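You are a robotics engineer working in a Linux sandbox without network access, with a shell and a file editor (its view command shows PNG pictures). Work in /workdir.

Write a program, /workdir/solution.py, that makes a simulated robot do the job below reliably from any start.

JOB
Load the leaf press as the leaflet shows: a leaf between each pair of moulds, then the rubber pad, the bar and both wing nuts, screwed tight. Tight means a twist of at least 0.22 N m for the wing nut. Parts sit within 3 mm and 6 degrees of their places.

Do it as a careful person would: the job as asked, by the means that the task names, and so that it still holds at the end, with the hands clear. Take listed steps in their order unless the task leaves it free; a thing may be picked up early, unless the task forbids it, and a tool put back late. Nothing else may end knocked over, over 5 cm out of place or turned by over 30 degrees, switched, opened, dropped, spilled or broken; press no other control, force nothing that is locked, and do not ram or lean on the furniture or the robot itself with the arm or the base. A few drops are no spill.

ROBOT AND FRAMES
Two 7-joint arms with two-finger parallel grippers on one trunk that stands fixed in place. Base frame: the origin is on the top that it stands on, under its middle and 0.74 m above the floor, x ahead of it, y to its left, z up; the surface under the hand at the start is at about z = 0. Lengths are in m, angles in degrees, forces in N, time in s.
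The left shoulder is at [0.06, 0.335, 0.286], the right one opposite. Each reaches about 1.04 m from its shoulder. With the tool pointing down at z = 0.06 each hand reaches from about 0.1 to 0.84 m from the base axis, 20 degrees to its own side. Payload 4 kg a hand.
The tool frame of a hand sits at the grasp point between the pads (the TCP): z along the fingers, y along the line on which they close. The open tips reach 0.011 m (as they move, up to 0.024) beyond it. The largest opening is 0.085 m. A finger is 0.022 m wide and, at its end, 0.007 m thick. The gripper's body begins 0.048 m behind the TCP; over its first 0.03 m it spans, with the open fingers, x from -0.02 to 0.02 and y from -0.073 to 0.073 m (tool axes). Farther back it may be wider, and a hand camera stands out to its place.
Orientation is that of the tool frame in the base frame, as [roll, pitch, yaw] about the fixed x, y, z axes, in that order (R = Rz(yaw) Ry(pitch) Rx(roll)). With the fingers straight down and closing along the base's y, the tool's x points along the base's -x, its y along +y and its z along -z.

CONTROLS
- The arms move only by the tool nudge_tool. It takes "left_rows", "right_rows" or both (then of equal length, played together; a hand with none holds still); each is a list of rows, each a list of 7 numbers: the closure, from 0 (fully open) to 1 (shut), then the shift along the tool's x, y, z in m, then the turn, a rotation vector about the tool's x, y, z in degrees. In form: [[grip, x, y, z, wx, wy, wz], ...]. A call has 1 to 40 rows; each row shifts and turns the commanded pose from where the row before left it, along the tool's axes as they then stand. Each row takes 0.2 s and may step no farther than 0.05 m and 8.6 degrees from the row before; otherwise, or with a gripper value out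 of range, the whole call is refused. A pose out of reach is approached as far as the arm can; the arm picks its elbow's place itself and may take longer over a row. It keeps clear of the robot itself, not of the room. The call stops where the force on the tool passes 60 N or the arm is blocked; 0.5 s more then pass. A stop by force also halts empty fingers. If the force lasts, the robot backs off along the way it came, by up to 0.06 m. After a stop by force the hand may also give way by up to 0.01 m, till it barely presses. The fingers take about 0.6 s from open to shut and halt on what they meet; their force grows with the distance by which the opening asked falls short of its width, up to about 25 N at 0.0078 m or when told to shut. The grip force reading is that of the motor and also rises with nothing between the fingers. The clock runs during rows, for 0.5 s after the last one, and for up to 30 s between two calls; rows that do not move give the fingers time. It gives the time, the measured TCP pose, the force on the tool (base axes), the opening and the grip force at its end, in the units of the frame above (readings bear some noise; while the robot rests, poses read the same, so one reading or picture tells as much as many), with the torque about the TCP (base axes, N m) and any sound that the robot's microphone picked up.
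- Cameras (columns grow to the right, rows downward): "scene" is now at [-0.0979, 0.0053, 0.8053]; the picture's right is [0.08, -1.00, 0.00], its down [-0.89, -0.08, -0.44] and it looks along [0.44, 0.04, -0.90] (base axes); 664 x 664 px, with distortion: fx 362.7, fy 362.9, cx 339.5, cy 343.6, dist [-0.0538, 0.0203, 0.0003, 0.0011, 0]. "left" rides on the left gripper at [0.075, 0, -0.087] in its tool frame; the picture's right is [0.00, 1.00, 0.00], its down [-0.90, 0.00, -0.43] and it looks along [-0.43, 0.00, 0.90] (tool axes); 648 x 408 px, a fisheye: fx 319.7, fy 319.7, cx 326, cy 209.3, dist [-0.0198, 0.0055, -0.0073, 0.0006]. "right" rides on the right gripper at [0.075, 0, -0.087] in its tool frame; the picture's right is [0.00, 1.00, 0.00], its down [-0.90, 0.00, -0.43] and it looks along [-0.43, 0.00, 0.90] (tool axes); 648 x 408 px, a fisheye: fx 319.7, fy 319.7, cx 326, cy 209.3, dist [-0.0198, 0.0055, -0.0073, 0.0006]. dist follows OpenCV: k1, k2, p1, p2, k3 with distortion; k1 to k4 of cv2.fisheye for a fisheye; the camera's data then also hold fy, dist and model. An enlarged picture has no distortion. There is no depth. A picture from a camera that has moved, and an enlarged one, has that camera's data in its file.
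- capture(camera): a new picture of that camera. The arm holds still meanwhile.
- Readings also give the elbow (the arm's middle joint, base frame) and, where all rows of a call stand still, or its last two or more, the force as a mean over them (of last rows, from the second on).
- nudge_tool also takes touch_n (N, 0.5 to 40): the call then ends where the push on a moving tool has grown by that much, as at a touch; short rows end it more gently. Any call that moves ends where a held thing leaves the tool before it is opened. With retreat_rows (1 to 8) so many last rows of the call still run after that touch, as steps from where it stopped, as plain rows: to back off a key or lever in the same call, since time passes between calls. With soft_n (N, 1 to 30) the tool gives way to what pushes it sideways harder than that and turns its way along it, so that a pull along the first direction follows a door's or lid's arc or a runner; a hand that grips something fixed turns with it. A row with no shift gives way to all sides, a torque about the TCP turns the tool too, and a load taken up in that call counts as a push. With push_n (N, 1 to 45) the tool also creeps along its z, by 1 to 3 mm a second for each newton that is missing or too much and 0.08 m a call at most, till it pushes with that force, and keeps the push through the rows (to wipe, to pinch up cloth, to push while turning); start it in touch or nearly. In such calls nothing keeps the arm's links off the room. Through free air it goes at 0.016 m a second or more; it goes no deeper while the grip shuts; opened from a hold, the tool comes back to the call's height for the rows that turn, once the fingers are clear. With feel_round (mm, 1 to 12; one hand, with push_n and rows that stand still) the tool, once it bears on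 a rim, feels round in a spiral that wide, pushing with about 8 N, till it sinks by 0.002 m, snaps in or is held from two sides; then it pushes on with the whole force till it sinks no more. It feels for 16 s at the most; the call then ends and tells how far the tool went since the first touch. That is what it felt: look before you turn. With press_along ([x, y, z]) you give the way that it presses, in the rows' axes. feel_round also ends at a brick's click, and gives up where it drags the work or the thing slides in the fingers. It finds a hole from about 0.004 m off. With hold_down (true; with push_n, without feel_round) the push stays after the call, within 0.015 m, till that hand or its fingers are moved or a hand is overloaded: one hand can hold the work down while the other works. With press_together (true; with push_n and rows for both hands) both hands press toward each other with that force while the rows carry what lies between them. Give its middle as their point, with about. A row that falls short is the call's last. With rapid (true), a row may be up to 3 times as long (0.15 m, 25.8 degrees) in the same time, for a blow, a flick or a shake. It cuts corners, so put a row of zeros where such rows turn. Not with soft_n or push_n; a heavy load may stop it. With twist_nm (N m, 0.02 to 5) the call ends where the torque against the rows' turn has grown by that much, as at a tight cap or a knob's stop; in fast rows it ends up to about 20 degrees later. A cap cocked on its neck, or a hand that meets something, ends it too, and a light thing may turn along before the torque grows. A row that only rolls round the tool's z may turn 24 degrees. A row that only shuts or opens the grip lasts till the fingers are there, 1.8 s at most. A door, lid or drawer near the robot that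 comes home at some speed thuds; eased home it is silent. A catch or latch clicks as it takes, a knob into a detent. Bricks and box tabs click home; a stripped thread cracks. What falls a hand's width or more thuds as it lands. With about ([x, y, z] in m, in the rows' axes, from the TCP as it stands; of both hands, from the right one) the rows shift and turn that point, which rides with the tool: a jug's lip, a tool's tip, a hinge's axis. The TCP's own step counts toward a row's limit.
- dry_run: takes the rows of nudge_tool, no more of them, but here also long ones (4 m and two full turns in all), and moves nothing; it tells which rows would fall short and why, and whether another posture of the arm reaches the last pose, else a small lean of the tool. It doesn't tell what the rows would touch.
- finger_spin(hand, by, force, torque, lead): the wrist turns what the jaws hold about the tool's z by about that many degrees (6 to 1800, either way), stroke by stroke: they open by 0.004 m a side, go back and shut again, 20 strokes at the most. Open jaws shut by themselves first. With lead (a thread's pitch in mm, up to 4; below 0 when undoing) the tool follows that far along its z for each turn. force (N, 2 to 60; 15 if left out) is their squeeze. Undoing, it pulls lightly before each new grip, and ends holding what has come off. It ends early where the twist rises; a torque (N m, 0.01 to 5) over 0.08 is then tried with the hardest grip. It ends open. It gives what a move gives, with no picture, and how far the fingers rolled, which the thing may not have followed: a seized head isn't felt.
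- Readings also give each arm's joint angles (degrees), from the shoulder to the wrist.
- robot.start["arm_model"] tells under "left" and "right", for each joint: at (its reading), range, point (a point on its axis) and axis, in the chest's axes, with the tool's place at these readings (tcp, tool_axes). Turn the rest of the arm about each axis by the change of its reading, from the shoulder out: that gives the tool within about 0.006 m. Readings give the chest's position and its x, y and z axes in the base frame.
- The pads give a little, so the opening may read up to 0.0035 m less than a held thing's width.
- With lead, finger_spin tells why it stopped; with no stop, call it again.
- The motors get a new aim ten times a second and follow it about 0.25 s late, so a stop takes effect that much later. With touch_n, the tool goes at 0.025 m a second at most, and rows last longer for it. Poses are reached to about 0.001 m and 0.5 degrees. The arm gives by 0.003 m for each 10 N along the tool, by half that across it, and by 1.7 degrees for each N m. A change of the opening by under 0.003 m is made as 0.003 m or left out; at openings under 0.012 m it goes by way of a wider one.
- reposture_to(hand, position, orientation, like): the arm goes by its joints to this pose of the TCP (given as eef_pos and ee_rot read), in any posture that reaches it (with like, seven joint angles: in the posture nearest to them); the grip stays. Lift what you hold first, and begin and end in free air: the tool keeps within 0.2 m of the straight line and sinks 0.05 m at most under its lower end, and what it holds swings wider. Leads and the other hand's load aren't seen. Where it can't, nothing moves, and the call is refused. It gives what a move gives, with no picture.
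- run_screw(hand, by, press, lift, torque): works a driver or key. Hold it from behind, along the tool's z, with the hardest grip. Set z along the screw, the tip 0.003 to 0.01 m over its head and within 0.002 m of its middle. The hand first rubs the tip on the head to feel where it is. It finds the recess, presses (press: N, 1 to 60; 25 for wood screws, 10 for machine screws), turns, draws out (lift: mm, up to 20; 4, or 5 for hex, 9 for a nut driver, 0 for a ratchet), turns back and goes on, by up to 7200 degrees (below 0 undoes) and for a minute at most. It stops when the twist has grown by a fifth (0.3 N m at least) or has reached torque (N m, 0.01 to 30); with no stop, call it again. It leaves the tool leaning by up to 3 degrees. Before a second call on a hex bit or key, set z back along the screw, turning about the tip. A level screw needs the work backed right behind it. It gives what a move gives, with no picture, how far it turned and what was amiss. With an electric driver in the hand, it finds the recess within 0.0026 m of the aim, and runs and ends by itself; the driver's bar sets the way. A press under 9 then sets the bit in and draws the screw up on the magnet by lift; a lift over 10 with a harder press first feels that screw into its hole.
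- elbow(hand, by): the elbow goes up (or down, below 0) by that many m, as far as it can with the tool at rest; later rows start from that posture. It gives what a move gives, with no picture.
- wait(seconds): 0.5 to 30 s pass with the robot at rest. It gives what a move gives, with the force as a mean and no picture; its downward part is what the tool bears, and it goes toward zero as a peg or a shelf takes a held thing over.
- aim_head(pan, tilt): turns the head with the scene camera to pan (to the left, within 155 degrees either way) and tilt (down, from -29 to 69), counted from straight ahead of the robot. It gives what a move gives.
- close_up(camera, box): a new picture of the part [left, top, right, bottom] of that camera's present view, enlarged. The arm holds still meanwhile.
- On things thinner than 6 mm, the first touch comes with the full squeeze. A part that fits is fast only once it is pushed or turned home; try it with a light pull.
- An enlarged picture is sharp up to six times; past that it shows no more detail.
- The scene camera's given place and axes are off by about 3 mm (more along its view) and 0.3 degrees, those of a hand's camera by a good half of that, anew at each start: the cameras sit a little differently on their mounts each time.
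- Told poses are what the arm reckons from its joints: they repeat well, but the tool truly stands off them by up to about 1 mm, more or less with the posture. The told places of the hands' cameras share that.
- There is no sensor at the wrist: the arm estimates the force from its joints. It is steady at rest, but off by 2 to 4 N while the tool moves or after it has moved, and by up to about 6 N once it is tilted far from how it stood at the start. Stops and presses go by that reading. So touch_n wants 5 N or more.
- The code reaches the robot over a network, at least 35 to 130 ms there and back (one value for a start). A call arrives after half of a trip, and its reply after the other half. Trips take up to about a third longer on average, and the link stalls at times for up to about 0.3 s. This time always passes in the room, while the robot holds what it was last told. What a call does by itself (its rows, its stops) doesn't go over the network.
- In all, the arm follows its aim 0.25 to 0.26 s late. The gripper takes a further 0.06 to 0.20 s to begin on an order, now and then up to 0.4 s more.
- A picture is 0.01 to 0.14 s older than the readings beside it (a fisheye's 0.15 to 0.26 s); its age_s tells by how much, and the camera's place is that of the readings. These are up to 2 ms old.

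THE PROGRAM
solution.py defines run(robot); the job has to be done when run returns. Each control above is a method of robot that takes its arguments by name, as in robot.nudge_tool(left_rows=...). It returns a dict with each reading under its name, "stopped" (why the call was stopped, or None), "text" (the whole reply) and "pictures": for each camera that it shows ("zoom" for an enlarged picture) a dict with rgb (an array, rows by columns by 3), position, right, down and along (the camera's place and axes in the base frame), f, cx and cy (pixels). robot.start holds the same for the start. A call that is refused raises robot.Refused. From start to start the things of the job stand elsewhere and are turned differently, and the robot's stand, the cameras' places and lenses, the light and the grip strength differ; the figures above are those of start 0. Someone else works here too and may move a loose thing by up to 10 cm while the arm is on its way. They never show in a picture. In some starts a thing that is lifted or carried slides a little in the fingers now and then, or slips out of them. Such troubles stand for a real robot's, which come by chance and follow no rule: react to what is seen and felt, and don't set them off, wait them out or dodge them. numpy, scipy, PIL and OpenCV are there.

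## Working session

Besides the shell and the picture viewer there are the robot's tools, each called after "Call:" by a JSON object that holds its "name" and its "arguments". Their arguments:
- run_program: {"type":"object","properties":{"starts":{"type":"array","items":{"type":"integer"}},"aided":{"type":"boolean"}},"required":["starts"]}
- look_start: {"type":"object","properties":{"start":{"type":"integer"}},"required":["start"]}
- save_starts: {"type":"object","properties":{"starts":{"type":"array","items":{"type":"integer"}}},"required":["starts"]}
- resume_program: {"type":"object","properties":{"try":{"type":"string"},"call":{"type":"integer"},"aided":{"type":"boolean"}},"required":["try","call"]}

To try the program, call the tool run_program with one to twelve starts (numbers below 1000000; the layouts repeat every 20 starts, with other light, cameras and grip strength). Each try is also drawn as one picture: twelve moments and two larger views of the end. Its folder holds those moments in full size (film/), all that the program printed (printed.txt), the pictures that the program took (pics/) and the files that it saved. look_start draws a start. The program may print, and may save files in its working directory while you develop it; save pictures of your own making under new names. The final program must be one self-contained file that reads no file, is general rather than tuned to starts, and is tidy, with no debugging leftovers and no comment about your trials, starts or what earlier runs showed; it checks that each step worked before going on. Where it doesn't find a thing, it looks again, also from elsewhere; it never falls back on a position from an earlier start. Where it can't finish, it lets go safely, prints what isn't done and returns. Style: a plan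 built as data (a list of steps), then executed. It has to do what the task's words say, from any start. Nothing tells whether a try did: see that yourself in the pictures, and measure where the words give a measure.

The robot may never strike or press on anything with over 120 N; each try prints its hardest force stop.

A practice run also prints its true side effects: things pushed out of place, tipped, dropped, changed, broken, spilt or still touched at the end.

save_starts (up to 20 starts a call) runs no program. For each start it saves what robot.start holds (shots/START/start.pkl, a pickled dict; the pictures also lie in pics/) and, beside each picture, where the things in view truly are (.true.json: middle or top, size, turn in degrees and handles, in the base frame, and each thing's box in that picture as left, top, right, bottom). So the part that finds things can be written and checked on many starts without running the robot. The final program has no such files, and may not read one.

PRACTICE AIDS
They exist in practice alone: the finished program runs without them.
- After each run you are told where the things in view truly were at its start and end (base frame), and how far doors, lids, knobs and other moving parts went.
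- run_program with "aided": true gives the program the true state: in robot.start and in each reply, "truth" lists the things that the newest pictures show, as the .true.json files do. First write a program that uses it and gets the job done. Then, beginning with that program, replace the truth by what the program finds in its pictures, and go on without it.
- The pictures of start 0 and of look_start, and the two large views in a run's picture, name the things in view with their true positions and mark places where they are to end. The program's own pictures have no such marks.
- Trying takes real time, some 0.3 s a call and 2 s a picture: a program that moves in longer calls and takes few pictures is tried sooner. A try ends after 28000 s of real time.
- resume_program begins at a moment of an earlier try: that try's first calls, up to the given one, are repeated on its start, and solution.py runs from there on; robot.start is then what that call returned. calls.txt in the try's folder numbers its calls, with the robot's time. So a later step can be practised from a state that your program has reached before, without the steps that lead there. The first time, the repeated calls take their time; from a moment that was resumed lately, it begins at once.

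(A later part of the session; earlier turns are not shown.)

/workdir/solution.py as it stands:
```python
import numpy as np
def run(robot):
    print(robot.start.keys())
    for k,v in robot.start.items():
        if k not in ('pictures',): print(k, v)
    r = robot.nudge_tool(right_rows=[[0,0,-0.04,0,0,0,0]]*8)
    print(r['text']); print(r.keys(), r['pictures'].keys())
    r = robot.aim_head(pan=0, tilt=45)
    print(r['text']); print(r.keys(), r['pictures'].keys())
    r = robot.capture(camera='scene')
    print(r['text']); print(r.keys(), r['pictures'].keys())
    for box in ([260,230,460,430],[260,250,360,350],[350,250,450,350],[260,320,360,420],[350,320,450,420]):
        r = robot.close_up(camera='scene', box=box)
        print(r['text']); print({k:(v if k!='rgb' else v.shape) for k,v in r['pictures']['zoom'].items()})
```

View /workdir/runs/002_start0/film.png

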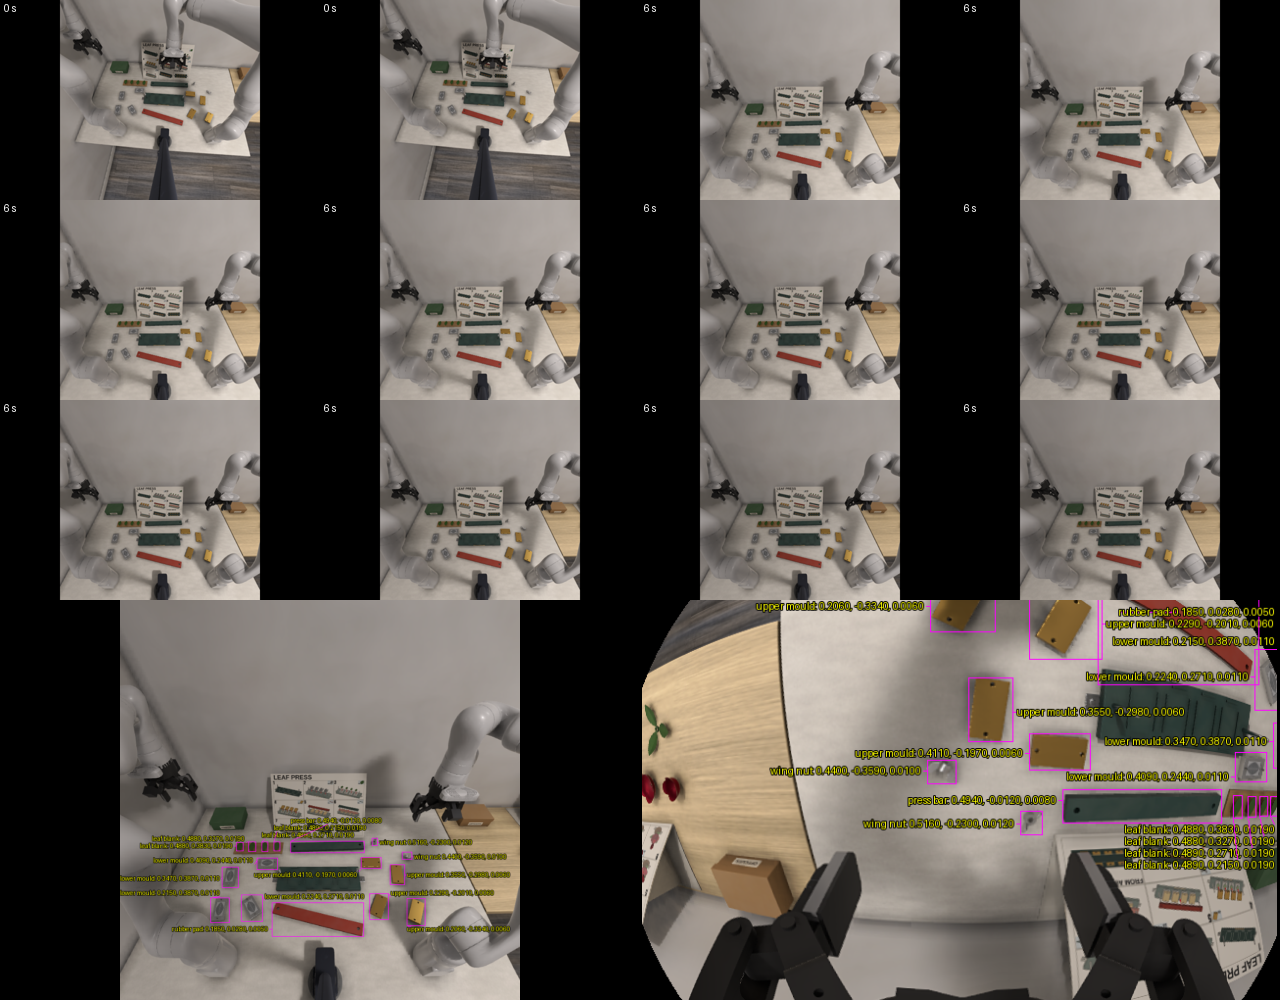

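View /workdir/runs/002_start0/pics/005_zoom.png

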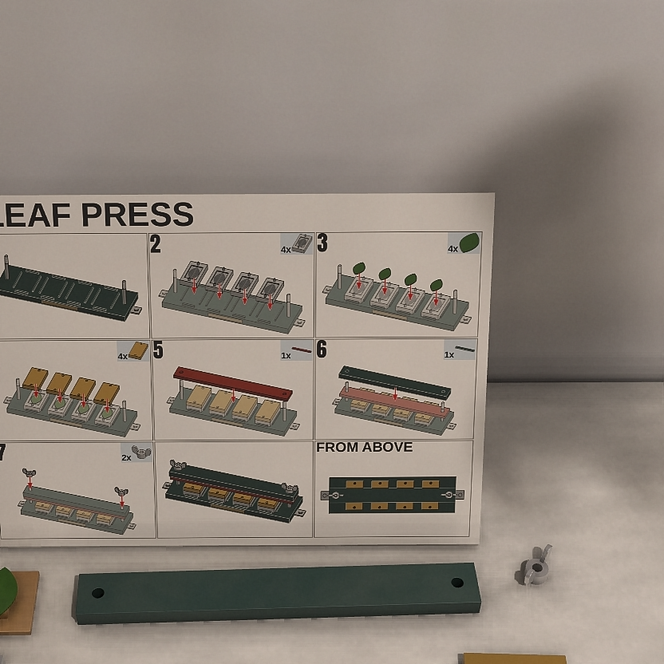

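View /workdir/runs/002_start0/pics/006_zoom.png

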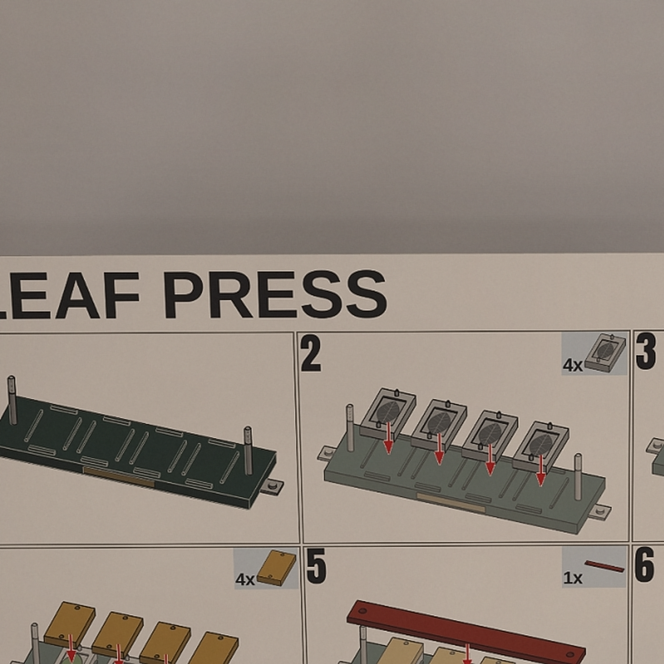

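View /workdir/pics/m0.png

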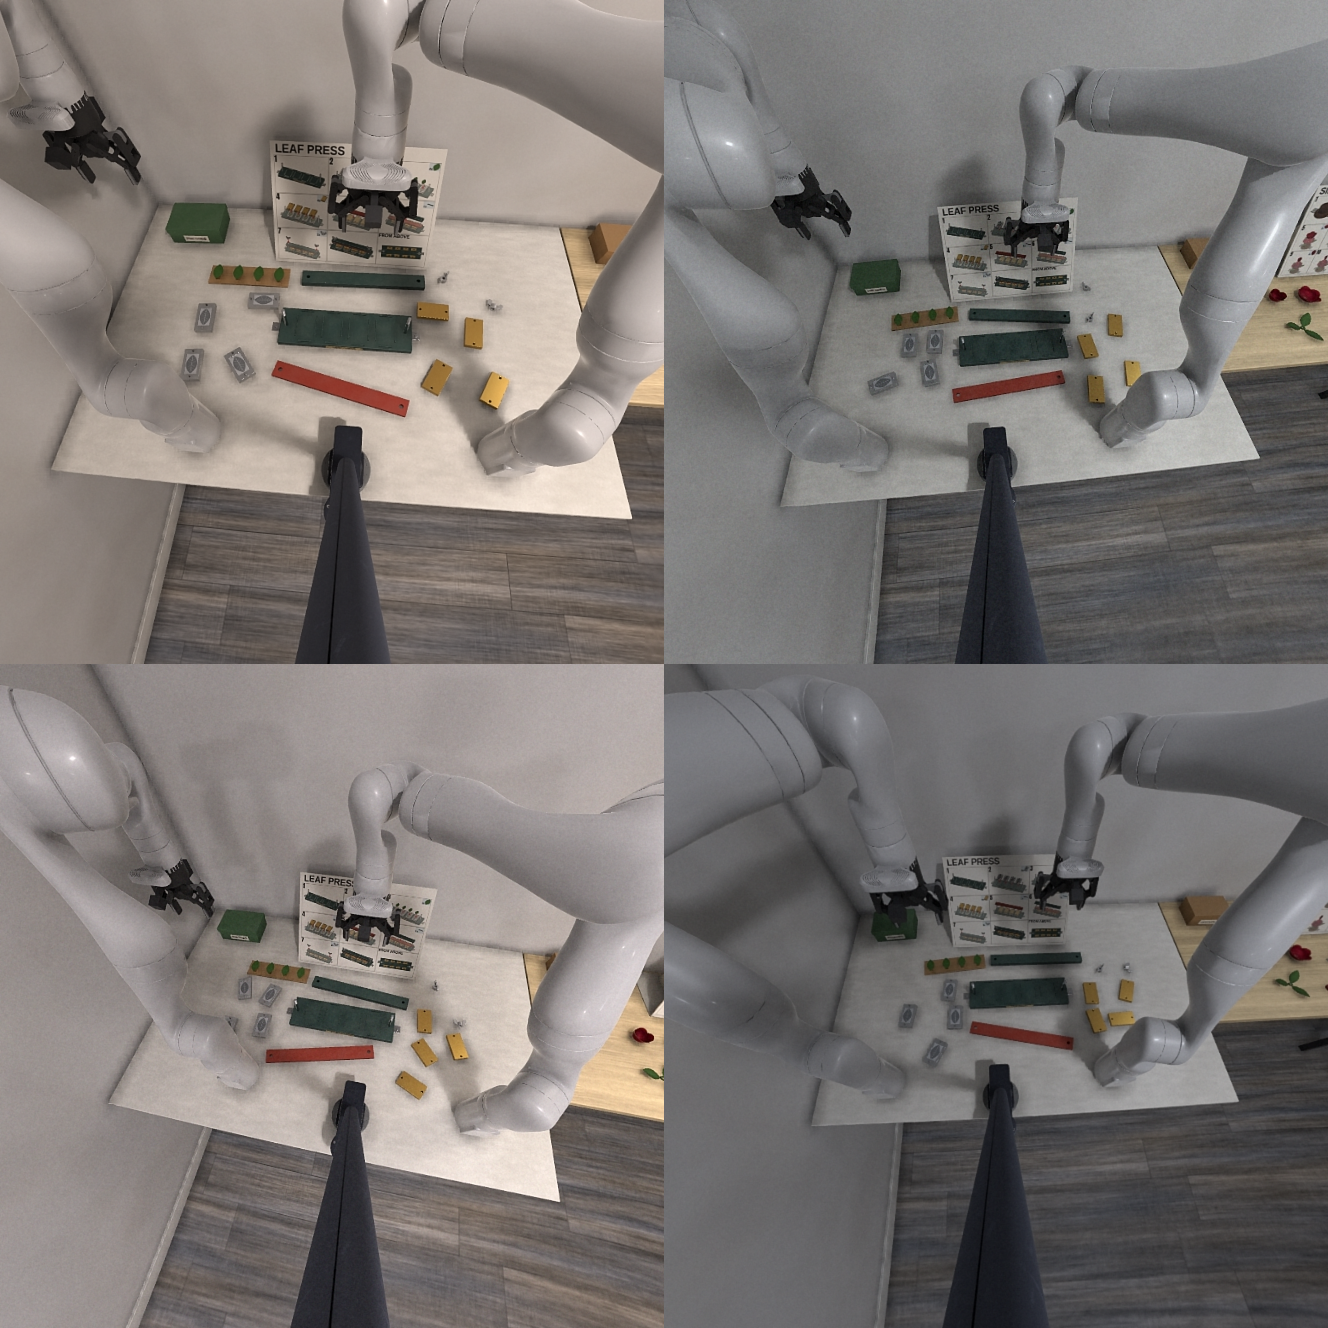

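```bash
cd /workdir; python3 -c "
import json,pickle,numpy as np
for i in range(20):
    s=pickle.load(open(f'shots/{i}/start.pkl','rb'))
    th={}
    for c in ('scene','left','right'):
        for t in json.load(open(f'shots/{i}/pics/000_{c}.true.json'))['things']:
            th[(t['name'],tuple(t['centre']))]=t
    p=s['pictures']
    print(i, s['left_eef_pos'], s['right_eef_pos'], s['head pan, tilt'], p['scene']['position'], p['scene']['f'], p['scene']['rgb'].shape, p['left']['f'], p['left']['rgb'].shape, len(th))
    for n in ('lower mould','upper mould','leaf blank','rubber pad','press bar','wing nut'):
        print('   ',n[:7], ' '.join('(%.2f %.2f %d%s)'%(t['centre'][0],t['centre'][1],t['yaw'],'' if not t['tilt'] else ' T%d'%t['tilt']) for k,t in th.items() if k[0]==n))
    o=set(k[0] for k in th)-set(('lower mould','upper mould','leaf blank','rubber pad','press bar','wing nut'))
    if o: print(o)
"
```

```text
0 [0.4568, 0.4883, 0.3431] [0.376, -0.0129, 0.3295] [4.8, 63.7] [-0.0979  0.0053  0.8053] 362.7 (664, 664, 3) 319.7 (408, 648, 3) 16
    lower m (0.22 0.27 -52) (0.21 0.39 -84) (0.41 0.24 3) (0.35 0.39 -85)
    upper m (0.23 -0.20 -118) (0.21 -0.33 -117) (0.41 -0.20 178) (0.35 -0.30 -96)
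    leaf bl (0.49 0.38 -89) (0.49 0.33 -89) (0.49 0.27 -89) (0.49 0.21 -89)
    rubber  (0.18 0.03 -104)
    press b (0.49 -0.01 -88)
    wing nu (0.52 -0.23 -37) (0.44 -0.36 61 T90)
1 [0.4865, 0.3511, 0.3551] [0.4415, -0.1298, 0.2966] [-5.1, 60.8] [-0.0945 -0.0059  0.8084] 294.2 (664, 664, 3) 319.7 (408, 648, 3) 16
    lower m (0.27 0.18 -80) (0.25 0.32 19) (0.38 0.16 -93) (0.37 0.24 -93)
    upper m (0.18 -0.30 -100) (0.22 -0.42 79) (0.32 -0.31 -85) (0.39 -0.42 -104)
    leaf bl (0.47 0.28 -85) (0.47 0.23 -85) (0.48 0.17 -85) (0.48 0.12 -85)
    rubber  (0.21 -0.05 -85)
    press b (0.45 -0.11 -97)
    wing nu (0.42 -0.34 -37) (0.55 -0.36 36)
2 [0.3964, 0.5103, 0.286] [0.3744, 0.0355, 0.2982] [11.0, 61.9] [-0.0967  0.0122  0.8073] 277.1 (664, 664, 3) 319.7 (408, 648, 3) 16
    lower m (0.22 0.32 -87) (0.19 0.43 -92) (0.33 0.33 -104) (0.34 0.43 -71)
    upper m (0.12 -0.16 -27) (0.23 -0.19 -51) (0.33 -0.19 -86) (0.26 -0.29 -71)
    leaf bl (0.43 0.42 -90) (0.43 0.36 -90) (0.43 0.31 -90) (0.43 0.25 -90)
    rubber  (0.16 0.12 -77)
    press b (0.40 0.04 -96)
    wing nu (0.47 -0.22 12) (0.34 -0.30 94 T90)
3 [0.3389, 0.1626, 0.3628] [0.4233, -0.1792, 0.3054] [-3.3, 64.3] [-0.0986 -0.0035  0.8046] 266.9 (664, 664, 3) 319.7 (408, 648, 3) 16
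    lower m (0.26 0.14 -91) (0.14 0.20 -117) (0.36 0.16 -98) (0.27 0.29 -98)
    upper m (0.22 -0.32 -81) (0.23 -0.41 1) (0.33 -0.32 -92) (0.33 -0.45 -110)
    leaf bl (0.46 0.23 -85) (0.47 0.17 -85) (0.47 0.12 -85) (0.48 0.06 -85)
    rubber  (0.19 -0.07 -103)
    press b (0.47 -0.15 -91)
    wing nu (0.42 -0.37 -46) (0.42 -0.48 2 T90)
4 [0.469, 0.2745, 0.2815] [0.4456, -0.1154, 0.2898] [-10.2, 59.9] [-0.0943 -0.0118  0.8095] 358.5 (664, 664, 3) 319.7 (408, 648, 3) 16
    lower m (0.18 0.13 -93) (0.24 0.22 -72) (0.38 0.17 -83) (0.34 0.31 -115)
    upper m (0.16 -0.29 -105) (0.27 -0.43 115) (0.34 -0.32 -88) (0.38 -0.42 -77)
    leaf bl (0.47 0.27 -87) (0.48 0.21 -87) (0.48 0.16 -87) (0.48 0.10 -87)
    rubber  (0.18 -0.08 -110)
    press b (0.48 -0.14 -98)
    wing nu (0.48 -0.34 -10) (0.57 -0.36 -2)
5 [0.4115, 0.3561, 0.3784] [0.3759, -0.0128, 0.3654] [5.7, 68.8] [-0.1044  0.0056  0.8   ] 311.3 (664, 664, 3) 319.7 (408, 648, 3) 16
    lower m (0.17 0.26 120) (0.25 0.36 -68) (0.36 0.25 -117) (0.36 0.37 -87)
    upper m (0.18 -0.22 -60) (0.18 -0.32 -114) (0.32 -0.21 -93) (0.38 -0.31 -75)
    leaf bl (0.45 0.41 -87) (0.45 0.35 -87) (0.46 0.30 -87) (0.46 0.24 -87)
    rubber  (0.19 0.00 -92)
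    press b (0.45 -0.01 -102)
    wing nu (0.40 -0.22 -36) (0.53 -0.36 104 T90)
6 [0.4968, 0.22, 0.2847] [0.3679, -0.0784, 0.3819] [-9.2, 61.5] [-0.0959 -0.0104  0.8077] 288.0 (664, 664, 3) 319.7 (408, 648, 3) 16
    lower m (0.27 0.16 -85) (0.15 0.21 -116) (0.37 0.17 -42) (0.33 0.26 -105)
    upper m (0.18 -0.31 -91) (0.17 -0.42 -8) (0.37 -0.33 -89) (0.39 -0.44 -73)
    leaf bl (0.49 0.30 -88) (0.49 0.24 -88) (0.50 0.18 -88) (0.50 0.13 -88)
    rubber  (0.24 -0.05 -85)
    press b (0.45 -0.12 -103)
    wing nu (0.59 -0.33 -17) (0.51 -0.44 -4)
7 [0.502, 0.3823, 0.2777] [0.3749, -0.0266, 0.3363] [4.1, 67.2] [-0.1022  0.004   0.8015] 301.7 (664, 664, 3) 319.7 (408, 648, 3) 16
    lower m (0.28 0.20 -86) (0.17 0.19 -87) (0.38 0.22 -88) (0.38 0.37 -165)
    upper m (0.16 -0.28 -100) (0.25 -0.37 -56) (0.29 -0.28 -85) (0.39 -0.40 -101)
    leaf bl (0.49 0.30 -95) (0.49 0.25 -95) (0.48 0.19 -95) (0.48 0.14 -95)
    rubber  (0.23 -0.05 -91)
    press b (0.49 -0.07 -92)
    wing nu (0.50 -0.30 -45 T90) (0.39 -0.28 -12)
8 [0.4123, 0.4558, 0.3483] [0.3714, 0.0593, 0.3293] [8.1, 64.3] [-0.099   0.0087  0.8046] 277.1 (664, 664, 3) 319.7 (408, 648, 3) 16
    lower m (0.23 0.28 -81) (0.16 0.40 -116) (0.34 0.29 -93) (0.28 0.38 -58)
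    upper m (0.18 -0.20 -108) (0.21 -0.34 -101) (0.32 -0.22 145) (0.34 -0.32 -102)
    leaf bl (0.43 0.36 -89) (0.43 0.30 -89) (0.43 0.25 -89) (0.43 0.19 -89)
    rubber  (0.18 0.04 -91)
    press b (0.41 -0.02 -92)
    wing nu (0.50 -0.26 -47) (0.46 -0.35 31)
9 [0.4074, 0.4769, 0.3109] [0.3753, 0.0287, 0.3381] [8.4, 61.8] [-0.0961  0.0095  0.8073] 305.0 (664, 664, 3) 319.7 (408, 648, 3) 16
    lower m (0.25 0.26 -82) (0.27 0.39 -89) (0.37 0.27 -105) (0.38 0.35 -88)
    upper m (0.15 -0.16 -93) (0.27 -0.27 -152) (0.39 -0.23 -82) (0.38 -0.30 -105)
    leaf bl (0.48 0.37 -90) (0.48 0.31 -90) (0.48 0.26 -90) (0.48 0.20 -90)
    rubber  (0.19 0.05 -68)
    press b (0.45 -0.02 -91)
    wing nu (0.58 -0.21 9) (0.56 -0.33 -20)
10 [0.3844, 0.4954, 0.3823] [0.3761, -0.0012, 0.3682] [-0.6, 61.6] [-9.520e-02 -7.000e-04  8.075e-01] 356.6 (664, 664, 3) 319.7 (408, 648, 3) 16
    lower m (0.26 0.27 -41) (0.17 0.36 -89) (0.36 0.26 -87) (0.35 0.37 -77)
    upper m (0.28 -0.21 -118) (0.26 -0.34 -115) (0.38 -0.23 -86) (0.35 -0.36 1)
    leaf bl (0.48 0.40 -97) (0.47 0.35 -97) (0.46 0.29 -97) (0.46 0.24 -97)
    rubber  (0.19 0.02 -71)
    press b (0.46 -0.02 -81)
    wing nu (0.46 -0.25 -57 T90) (0.54 -0.30 3)
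11 [0.4758, 0.5048, 0.328] [0.3756, 0.0221, 0.2929] [5.8, 61.0] [-0.0948  0.0066  0.8082] 364.7 (664, 664, 3) 319.7 (408, 648, 3) 16
    lower m (0.23 0.26 -77) (0.18 0.36 -94) (0.36 0.27 -115) (0.34 0.38 -75)
    upper m (0.20 -0.15 -91) (0.21 -0.25 -68) (0.34 -0.22 -67) (0.39 -0.30 -91)
    leaf bl (0.48 0.36 -91) (0.48 0.31 -91) (0.47 0.25 -91) (0.47 0.20 -91)
    rubber  (0.20 0.05 97)
    press b (0.47 -0.04 -88)
    wing nu (0.58 -0.23 -21) (0.42 -0.35 -180 T90)
12 [0.3977, 0.4774, 0.297] [0.3763, -0.006, 0.3176] [8.1, 62.5] [-0.0969  0.0091  0.8065] 340.6 (664, 664, 3) 319.7 (408, 648, 3) 16
    lower m (0.20 0.26 -74) (0.20 0.35 -128) (0.38 0.27 -100) (0.32 0.35 101)
    upper m (0.22 -0.20 -76) (0.27 -0.29 -120) (0.39 -0.24 -85) (0.40 -0.33 -91)
    leaf bl (0.47 0.39 -91) (0.47 0.33 -91) (0.47 0.28 -91) (0.47 0.22 -91)
    rubber  (0.20 0.03 -104)
    press b (0.49 -0.02 -95)
    wing nu (0.54 -0.25 -83 T90) (0.50 -0.33 30)
13 [0.4, 0.2268, 0.3546] [0.4456, -0.1139, 0.2734] [-11.4, 64.3] [-0.0997 -0.0122  0.8045] 309.2 (664, 664, 3) 319.7 (408, 648, 3) 16
    lower m (0.25 0.17 -111) (0.17 0.28 -63) (0.38 0.14 -108) (0.35 0.26 -99)
    upper m (0.21 -0.31 -71) (0.20 -0.41 -110) (0.39 -0.34 -88) (0.33 -0.42 -84)
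    leaf bl (0.48 0.27 -90) (0.48 0.21 -90) (0.48 0.16 -90) (0.48 0.10 -90)
    rubber  (0.20 -0.05 -82)
    press b (0.48 -0.11 -89)
    wing nu (0.48 -0.30 5) (0.50 -0.38 -20)
14 [0.4695, 0.4156, 0.3615] [0.3755, -0.0216, 0.3331] [1.4, 61.3] [-0.095   0.0016  0.8079] 337.6 (664, 664, 3) 319.7 (408, 648, 3) 16
    lower m (0.20 0.24 -113) (0.23 0.36 16) (0.31 0.26 -108) (0.33 0.35 113)
    upper m (0.24 -0.22 -79) (0.20 -0.31 73) (0.34 -0.22 -98) (0.39 -0.31 -116)
    leaf bl (0.46 0.42 -88) (0.47 0.36 -88) (0.47 0.31 -88) (0.47 0.25 -88)
    rubber  (0.23 0.03 -96)
    press b (0.46 -0.02 -81)
    wing nu (0.52 -0.22 -52) (0.51 -0.29 -73 T90)
15 [0.4303, 0.5394, 0.3589] [0.3759, 0.0158, 0.2846] [10.3, 62.7] [-0.0976  0.0113  0.8063] 284.3 (664, 664, 3) 319.7 (408, 648, 3) 16
    lower m (0.21 0.31 -86) (0.27 0.46 127) (0.36 0.32 -93) (0.38 0.44 38)
    upper m (0.18 -0.16 -82) (0.22 -0.25 -61) (0.35 -0.18 -103) (0.35 -0.29 -90)
    leaf bl (0.47 0.42 -91) (0.47 0.36 -91) (0.47 0.31 -91) (0.47 0.25 -91)
    rubber  (0.23 0.05 -86)
    press b (0.45 0.03 -85)
    wing nu (0.56 -0.22 -116 T90) (0.46 -0.26 -28)
16 [0.4529, 0.3006, 0.3734] [0.4521, -0.0802, 0.3] [-6.9, 60.2] [-0.0941 -0.008   0.8091] 359.9 (664, 664, 3) 319.7 (408, 648, 3) 16
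    lower m (0.23 0.17 -52) (0.20 0.27 -117) (0.35 0.15 -107) (0.35 0.29 -50)
    upper m (0.15 -0.26 -72) (0.26 -0.34 -151) (0.36 -0.32 -86) (0.38 -0.43 -76)
    leaf bl (0.47 0.28 -96) (0.47 0.23 -96) (0.46 0.17 -96) (0.46 0.11 -96)
    rubber  (0.25 -0.07 -89)
    press b (0.50 -0.11 -91)
    wing nu (0.43 -0.24 -66 T90) (0.44 -0.31 24)
17 [0.3386, 0.5279, 0.3825] [0.3754, 0.0137, 0.2958] [0.9, 62.1] [-0.0957  0.0009  0.807 ] 349.9 (664, 664, 3) 319.7 (408, 648, 3) 16
    lower m (0.20 0.28 -82) (0.23 0.35 -90) (0.34 0.25 -104) (0.33 0.40 -86)
    upper m (0.17 -0.22 -156) (0.19 -0.35 -116) (0.35 -0.24 -90) (0.34 -0.32 -64)
    leaf bl (0.44 0.37 -91) (0.44 0.32 -91) (0.44 0.26 -91) (0.44 0.20 -91)
    rubber  (0.15 0.05 -106)
    press b (0.40 -0.02 -84)
    wing nu (0.47 -0.20 177 T90) (0.56 -0.20 134 T90)
18 [0.4629, 0.2844, 0.362] [0.4334, -0.1532, 0.3557] [-7.4, 57.8] [-0.0914 -0.0089  0.812 ] 328.8 (664, 664, 3) 319.7 (408, 648, 3) 16
    lower m (0.25 0.14 119) (0.14 0.24 -83) (0.37 0.18 -86) (0.39 0.29 -66)
    upper m (0.17 -0.29 -80) (0.27 -0.36 -87) (0.38 -0.32 -74) (0.32 -0.45 -8)
    leaf bl (0.49 0.25 -90) (0.49 0.20 -90) (0.49 0.14 -90) (0.49 0.09 -90)
    rubber  (0.23 -0.08 -85)
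    press b (0.49 -0.16 -93)
    wing nu (0.39 -0.45 -108 T90) (0.58 -0.34 40)
19 [0.4317, 0.1597, 0.2897] [0.4865, -0.2425, 0.2771] [-12.6, 67.8] [-0.1043 -0.0125  0.8009] 328.3 (664, 664, 3) 319.7 (408, 648, 3) 16
    lower m (0.14 0.09 -89) (0.14 0.17 -71) (0.39 0.18 -84) (0.28 0.20 -93)
    upper m (0.21 -0.33 -65) (0.18 -0.42 -94) (0.34 -0.32 -87) (0.32 -0.45 -70)
    leaf bl (0.48 0.27 -90) (0.48 0.21 -90) (0.48 0.16 -90) (0.48 0.10 -90)
    rubber  (0.25 -0.10 -89)
    press b (0.47 -0.13 -89)
    wing nu (0.50 -0.36 174 T90) (0.42 -0.50 -111 T90)
```

```bash
cd /workdir; python3 -c "
import cv2, numpy as np
ims=[cv2.resize(cv2.imread(f'shots/{i}/pics/000_scene.png'),(380,380),interpolation=cv2.INTER_AREA) for i in range(4,20)]
cv2.imwrite(f'pics/m.png', np.vstack([np.hstack(ims[4*k:4*k+4]) for k in range(4)]))
"
```

```text
(no output)
```

View /workdir/pics/m.png

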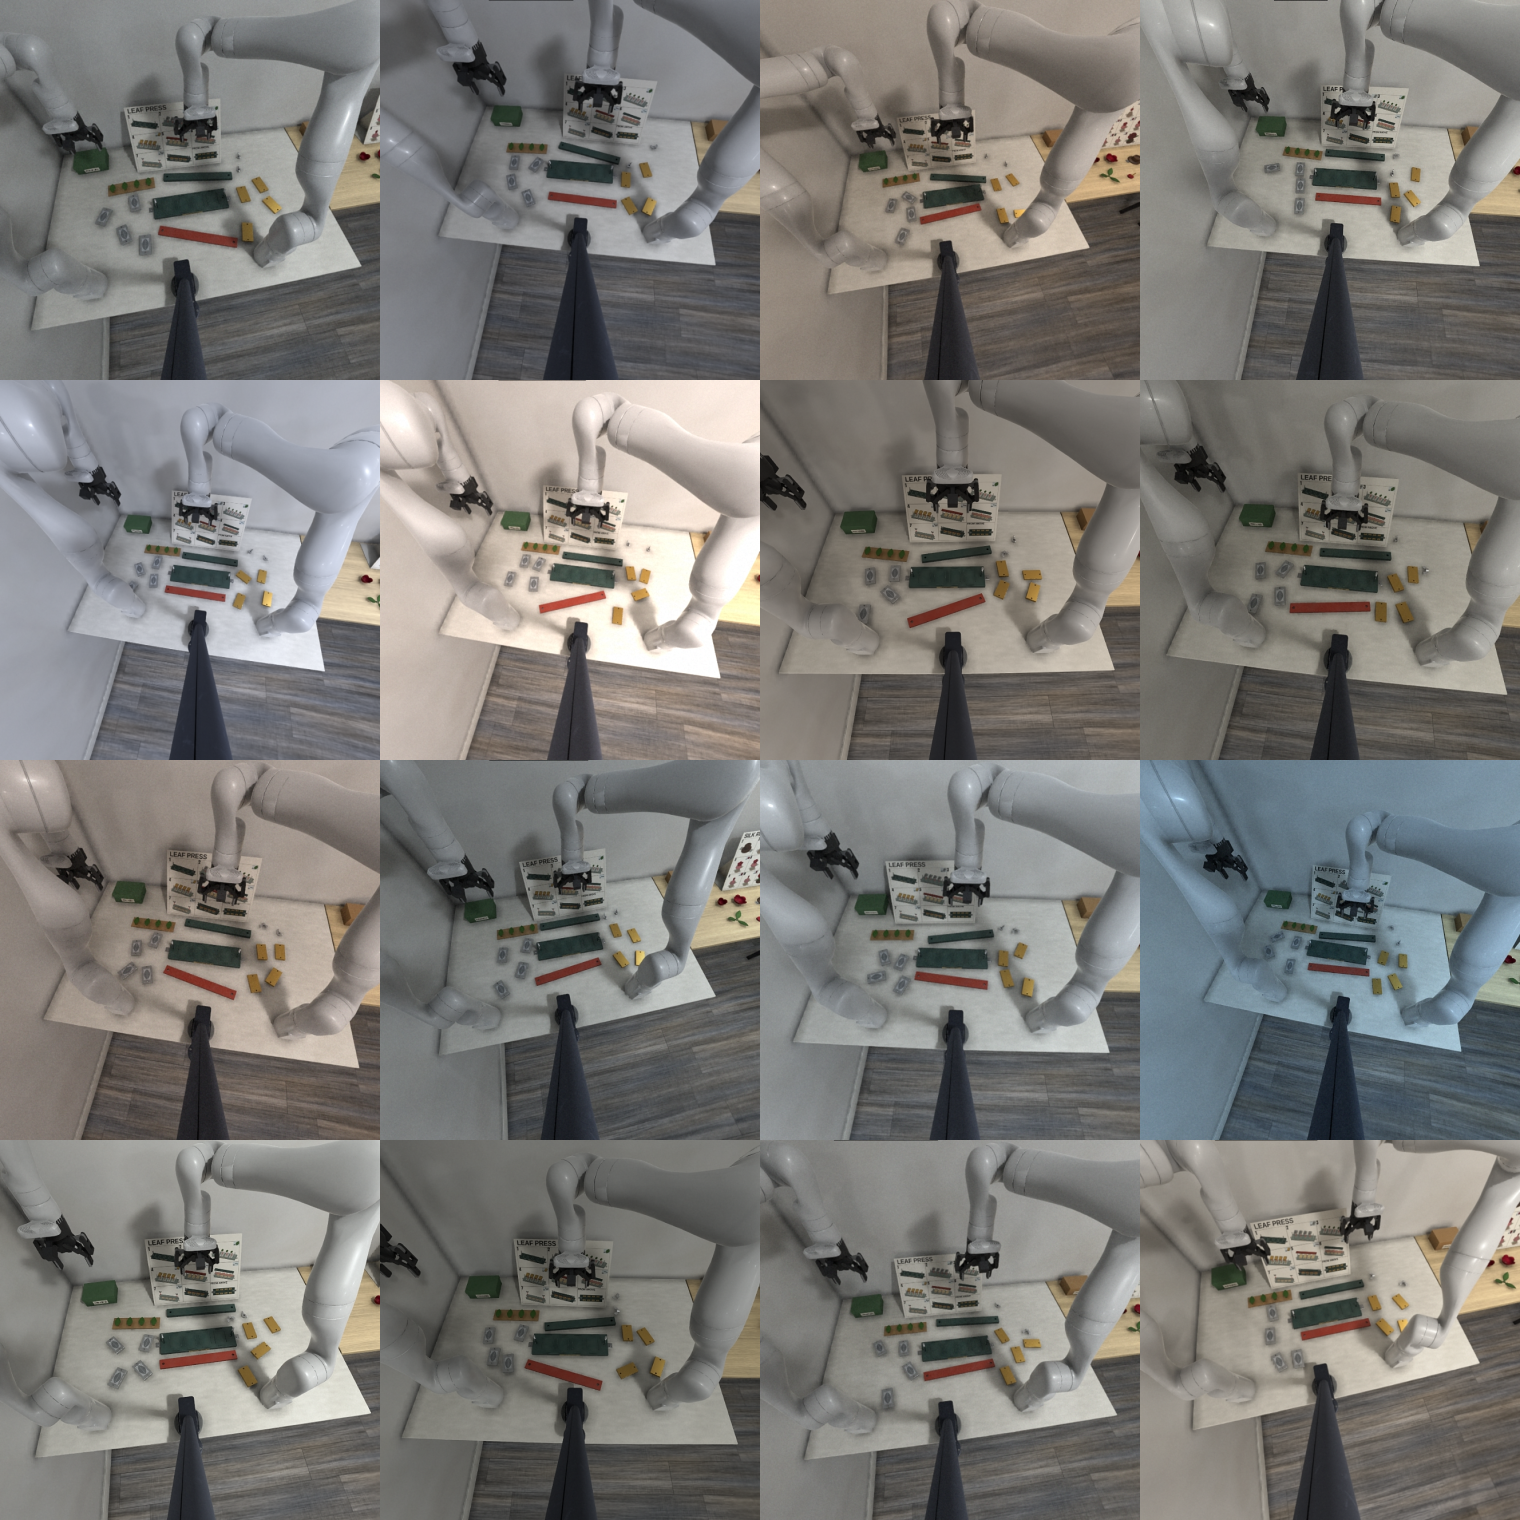

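```bash
mkdir -p /workdir/dev; cd /workdir; cat > dev/lib0.py <<'EOF'
import numpy as np, cv2
from scipy.spatial.transform import Rotation as Rot
def down(yaw=0.0):
    return Rot.from_euler('z', yaw, degrees=True).as_matrix() @ np.diag([-1.,1,-1])
class B:
    def __init__(s, robot):
        s.r=robot; s.st=dict(robot.start); s.grip={'left':0,'right':0}
    def call(s, name, **k):
        o=getattr(s.r,name)(**k); s.st.update(o); return o
    def pose(s,h):
        return np.array(s.st[h+'_eef_pos']), Rot.from_euler('xyz', s.st[h+'_ee_rot'], degrees=True).as_matrix()
    def rows(s,h,p,R,g=None,step=0.04,ang=8.0):
        p0,R0=s.pose(h)
        if g is not None: s.grip[h]=g
        if R is None: R=R0
        rv=Rot.from_matrix(R0.T@R).as_rotvec(); d=np.array(p)-p0
        n=max(1,int(np.ceil(max(np.linalg.norm(d)/step, np.degrees(np.linalg.norm(rv))/ang))))
        out=[]
        for i in range(n):
            Ri=R0@Rot.from_rotvec(rv*i/n).as_matrix()
            out.append([s.grip[h],*map(float,Ri.T@d/n),*map(float,np.degrees(rv)/n)])
        return out
    def go(s,h,p,R=None,g=None,step=0.04,**k):
        rows=s.rows(h,p,R,g,step)
        for i in range(0,len(rows),40):
            o=s.call('nudge_tool',**{h+'_rows':rows[i:i+40]},**k)
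            if o['stopped']: print('STOP',o['stopped']); break
        return o
    def show(s,h,tag=''):
        print(tag,h,*[s.st[h+k] for k in ('_eef_pos','_ee_rot','_ft_force','_opening','_grip_force','_joint angles')])
    def view(s,h,pt,dist,yaw=0,pitch=0):
        R=down(yaw)@Rot.from_euler('y',pitch,degrees=True).as_matrix()
        cam=np.array(pt)-dist*(R@np.array([-0.43,0,0.903]))
        s.go(h,cam-R@np.array([0.075,0,-0.087]),R); s.show(h)
    def zoom(s,h,half):
        return s.call('close_up',camera=h,box=[326-half*1.5,209-half,326+half*1.5,209+half])
EOF
cat > dev/e1.py <<'EOF'
def run(robot):
    b=B(robot)
    for g in (0.1,0.2,0.3,0.4,0.5,0.6,0.7,0.8,0.9,1.0,0):
        b.call('nudge_tool',left_rows=[[g,0,0,0,0,0,0]]*2); b.show('left',g)
    b.view('left',[0.488,0.327,0.019],0.16); b.call('capture',camera='left'); b.zoom('left',80)
    b.view('left',[0.488,0.327,0.019],0.2,pitch=-25); b.zoom('left',60)
    b.view('left',[0.347,0.387,0.019],0.16); b.zoom('left',80)
    b.view('left',[0.347,0.387,0.019],0.2,yaw=-60,pitch=-20); b.zoom('left',60)
    b.view('right',[0.31,0.0,0.02],0.25); b.call('capture',camera='right')
    b.view('right',[0.31,-0.13,0.02],0.2); b.zoom('right',100)
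    b.view('right',[0.355,-0.298,0.01],0.16); b.zoom('right',80)
    b.view('right',[0.44,-0.359,0.01],0.16); b.zoom('right',45)
    b.view('right',[0.44,-0.359,0.01],0.18,yaw=-40,pitch=-25); b.zoom('right',40)
    b.view('right',[0.516,-0.23,0.01],0.16); b.zoom('right',45)
    b.view('right',[0.516,-0.23,0.01],0.18,yaw=-30,pitch=-25); b.zoom('right',40)
EOF
cat dev/lib0.py dev/e1.py > solution.py
```

```text
(no output)
```

Call:
{"name": "run_program", "arguments": {"starts": [0]}}

```text
start 0: the program ran to its end; ended at 33 s after 34 calls; force stops 0; side effects: none; picture: runs/003_start0/film.png
truly, at the start (base frame, m): lower mould middle [0.224, 0.271, 0.011], turned -52.0 degrees; leaf blank middle [0.488, 0.383, 0.019], turned -89.0 degrees; upper mould middle [0.229, -0.201, 0.006], turned -118.0 degrees; lower mould middle [0.215, 0.387, 0.011], turned -84.0 degrees; leaf blank middle [0.488, 0.327, 0.019], turned -89.0 degrees; upper mould middle [0.206, -0.334, 0.006], turned -117.0 degrees; lower mould middle [0.409, 0.244, 0.011], turned 3.0 degrees; leaf blank middle [0.489, 0.271, 0.019], turned -89.0 degrees; upper mould middle [0.411, -0.197, 0.006], turned 178.0 degrees; lower mould middle [0.347, 0.387, 0.011], turned -85.0 degrees; leaf blank middle [0.489, 0.215, 0.019], turned -89.0 degrees; upper mould middle [0.355, -0.298, 0.006], turned -96.0 degrees; rubber pad middle [0.185, 0.028, 0.005], turned -104.0 degrees; press bar middle [0.494, -0.012, 0.008], turned -88.0 degrees; wing nut middle [0.516, -0.23, 0.012], turned -37.0 degrees; wing nut middle [0.44, -0.359, 0.01], turned 61.0 degrees
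truly, at the end (base frame, m): lower mould middle [0.224, 0.271, 0.011], turned -52.0 degrees; leaf blank middle [0.488, 0.383, 0.019], turned -89.0 degrees; upper mould middle [0.229, -0.201, 0.006], turned -118.0 degrees; lower mould middle [0.215, 0.387, 0.011], turned -84.0 degrees; leaf blank middle [0.488, 0.327, 0.019], turned -89.0 degrees; upper mould middle [0.206, -0.334, 0.006], turned -117.0 degrees; lower mould middle [0.409, 0.244, 0.011], turned 3.0 degrees; leaf blank middle [0.489, 0.271, 0.019], turned -89.0 degrees; upper mould middle [0.411, -0.197, 0.006], turned 178.0 degrees; lower mould middle [0.347, 0.387, 0.011], turned -85.0 degrees; leaf blank middle [0.489, 0.215, 0.019], turned -89.0 degrees; upper mould middle [0.355, -0.298, 0.006], turned -96.0 degrees; rubber pad middle [0.185, 0.028, 0.005], turned -104.0 degrees; press bar middle [0.494, -0.012, 0.008], turned -88.0 degrees; wing nut middle [0.516, -0.23, 0.012], turned -37.0 degrees; wing nut middle [0.44, -0.359, 0.01], turned 61.0 degrees
0.0, 0.0, 180.0] [-0.3, 0.2, 0.1] 0.059 0.0 [0.9, 16.8, 31.7, 81.9, -8.8, 83.8, -149.2]
0.4 left [0.4568, 0.4881, 0.343] [-180.0, 0.0, 180.0] [-0.3, 0.2, 0.1] 0.0511 0.1 [0.9, 16.8, 31.7, 81.9, -8.8, 83.8, -149.2]
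0.5 left [0.4568, 0.4881, 0.343] [-180.0, 0.0, 180.0] [-0.3, 0.2, 0.1] 0.0425 0.1 [0.9, 16.8, 31.7, 81.9, -8.8, 83.8, -149.2]
0.6 left [0.4568, 0.4881, 0.343] [-180.0, 0.0, 180.0] [-0.3, 0.2, 0.1] 0.0346 0.1 [0.9, 16.8, 31.7, 81.9, -8.8, 83.8, -149.2]
0.7 left [0.4568, 0.4881, 0.343] [-180.0, 0.0, 180.0] [-0.3, 0.2, 0.1] 0.0252 0.0 [0.9, 16.8, 31.7, 81.9, -8.8, 83.8, -149.2]
0.8 left [0.4568, 0.4881, 0.343] [-180.0, 0.0, 180.0] [-0.3, 0.2, 0.1] 0.0173 0.1 [0.9, 16.8, 31.7, 81.9, -8.8, 83.8, -149.2]
0.9 left [0.4568, 0.4881, 0.343] [-180.0, 0.0, 180.0] [-0.3, 0.2, 0.2] 0.0083 0.0 [0.9, 16.8, 31.7, 81.9, -8.8, 83.8, -149.2]
1.0 left [0.4568, 0.4881, 0.343] [-180.0, 0.0, 180.0] [-0.3, 0.2, 0.1] 0.0 18.0 [0.9, 16.8, 31.7, 81.9, -8.8, 83.8, -149.2]
0 left [0.4568, 0.4881, 0.343] [-179.9, 0.0, 180.0] [-0.3, 0.2, 0.1] 0.0853 0.1 [0.9, 16.8, 31.7, 81.9, -8.8, 83.8, -149.2]
 left [0.4941, 0.327, 0.0758] [179.9, -0.1, 179.9] [-0.7, 1.0, 0.5] 0.0853 0.1 [16.1, 35.9, 23.2, 107.6, -20.5, 40.8, -161.1]
 left [0.4387, 0.3279, 0.1] [-179.9, 25.1, -179.8] [-0.1, -1.6, 0.5] 0.0853 0.1 [-11.0, 21.7, -13.9, 140.7, -37.6, -8.9, -142.5]
 left [0.3528, 0.3874, 0.0769] [179.9, 0.1, -180.0] [1.5, 0.7, 0.5] 0.0853 0.1 [8.6, 24.4, 25.7, 132.8, -23.4, 26.8, -143.8]
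 left [0.3267, 0.4234, 0.103] [-179.7, 19.9, 119.9] [-0.1, -0.5, -1.0] 0.0853 0.0 [-63.2, 24.1, -28.4, 133.1, -17.6, 29.3, -67.5]
 right [0.2773, 0.0005, 0.1583] [-179.9, 0.1, -180.0] [1.1, -1.0, 0.7] 0.0853 0.0 [55.2, 22.3, -1.9, 109.0, 1.1, 48.8, 122.4]
 right [0.2989, -0.1304, 0.1144] [179.9, 0.0, -180.0] [0.0, 0.1, -0.2] 0.0853 0.1 [37.7, 18.8, -2.3, 127.2, 1.1, 34.0, 139.2]
 right [0.3614, -0.2982, 0.0668] [179.8, -0.1, -180.0] [-0.4, -0.5, -1.6] 0.0853 0.0 [-2.6, 26.1, -10.6, 131.3, 11.1, 23.5, 162.9]
 right [0.4464, -0.3588, 0.0678] [180.0, -0.1, 180.0] [-0.4, -0.5, -0.2] 0.0853 0.1 [-22.3, 34.6, -25.0, 115.6, 24.6, 35.0, 160.7]
 right [0.4136, -0.3373, 0.0777] [179.8, 25.2, 139.8] [1.1, -0.8, -1.0] 0.0853 0.1 [47.7, 30.8, 41.8, 140.5, 24.1, -0.5, 102.7]
 right [0.5223, -0.2291, 0.0663] [-179.8, -0.2, -179.9] [1.0, -0.3, 0.1] 0.0853 0.0 [0.5, 41.0, -18.2, 98.8, 17.6, 43.2, 152.6]
 right [0.4869, -0.2136, 0.0777] [180.0, 24.8, 150.1] [0.7, -0.5, -1.6] 0.0853 0.0 [51.2, 34.6, 29.5, 122.5, 19.9, 13.8, 103.1]
```

```bash
cd /workdir; cat > dev/mont.py <<'EOF'
import sys, cv2, numpy as np
def mont(files, cols=2, out='/workdir/pics/m.png', scale=1.0):
    ims=[cv2.imread(f) if isinstance(f,str) else f for f in files]
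    if scale!=1: ims=[cv2.resize(i,None,fx=scale,fy=scale,interpolation=cv2.INTER_AREA) for i in ims]
    H=max(i.shape[0] for i in ims); W=max(i.shape[1] for i in ims)
    rows=(len(ims)+cols-1)//cols
    M=np.zeros((rows*H,cols*W,3),np.uint8)
    for k,i in enumerate(ims):
        if i.ndim==2: i=cv2.cvtColor(i,cv2.COLOR_GRAY2BGR)
        i=i.copy()
        if isinstance(files[k],str): cv2.putText(i,files[k].split('/')[-1][:-4],(3,12),0,0.4,(0,255,255),1)
        M[k//cols*H:k//cols*H+i.shape[0],k%cols*W:k%cols*W+i.shape[1]]=i
    cv2.imwrite(out,M)
if __name__=='__main__':
    mont(sys.argv[3:],int(sys.argv[1]),scale=float(sys.argv[2]))
EOF
ls runs/003_start0/pics/*.png; cat runs/003_start0/pics/*zoom.json | head -c 700; python3 dev/mont.py 2 1 $(ls runs/003_start0/pics/*.png | tail -n +4 | head -6)
```

```text
runs/003_start0/pics/000_left.png
runs/003_start0/pics/000_right.png
runs/003_start0/pics/000_scene.png
runs/003_start0/pics/015_left.png
runs/003_start0/pics/016_zoom.png
runs/003_start0/pics/019_zoom.png
runs/003_start0/pics/021_zoom.png
runs/003_start0/pics/023_zoom.png
runs/003_start0/pics/026_right.png
runs/003_start0/pics/028_zoom.png
runs/003_start0/pics/030_zoom.png
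runs/003_start0/pics/032_zoom.png
runs/003_start0/pics/035_zoom.png
runs/003_start0/pics/037_zoom.png
runs/003_start0/pics/039_zoom.png
{"position": [0.4181, 0.3275, 0.1632], "right": [0.0004, 1.0, -0.0003], "down": [0.904, -0.0002, 0.4275], "along": [0.4275, -0.0005, -0.904], "f": 800.4, "cx": 323.8, "cy": 324.6, "age_s": 0.238}{"position": [0.333, 0.3279, 0.1473], "right": [-0.0031, 1.0, -0.0039], "down": [0.6355, 0.0049, 0.7722], "along": [0.7722, -0.0001, -0.6355], "f": 1103.8, "cx": 323.8, "cy": 324.9, "age_s": 0.212}{"position": [0.2769, 0.3871, 0.164], "right": [-0.0003, 1.0, 0.0001], "down": [0.9021, 0.0002, 0.4316], "along": [0.4316, 0.0003, -0.9021], "f": 800.4, "cx": 323.8, "cy": 324.6, "age_s": 0.237}{"position": [0.2765, 0.5105, 0.1596], "right": [0.8674, 0.4975, -0.0059], "down": [0.353, -0.6071, 0.7119], "alon
```

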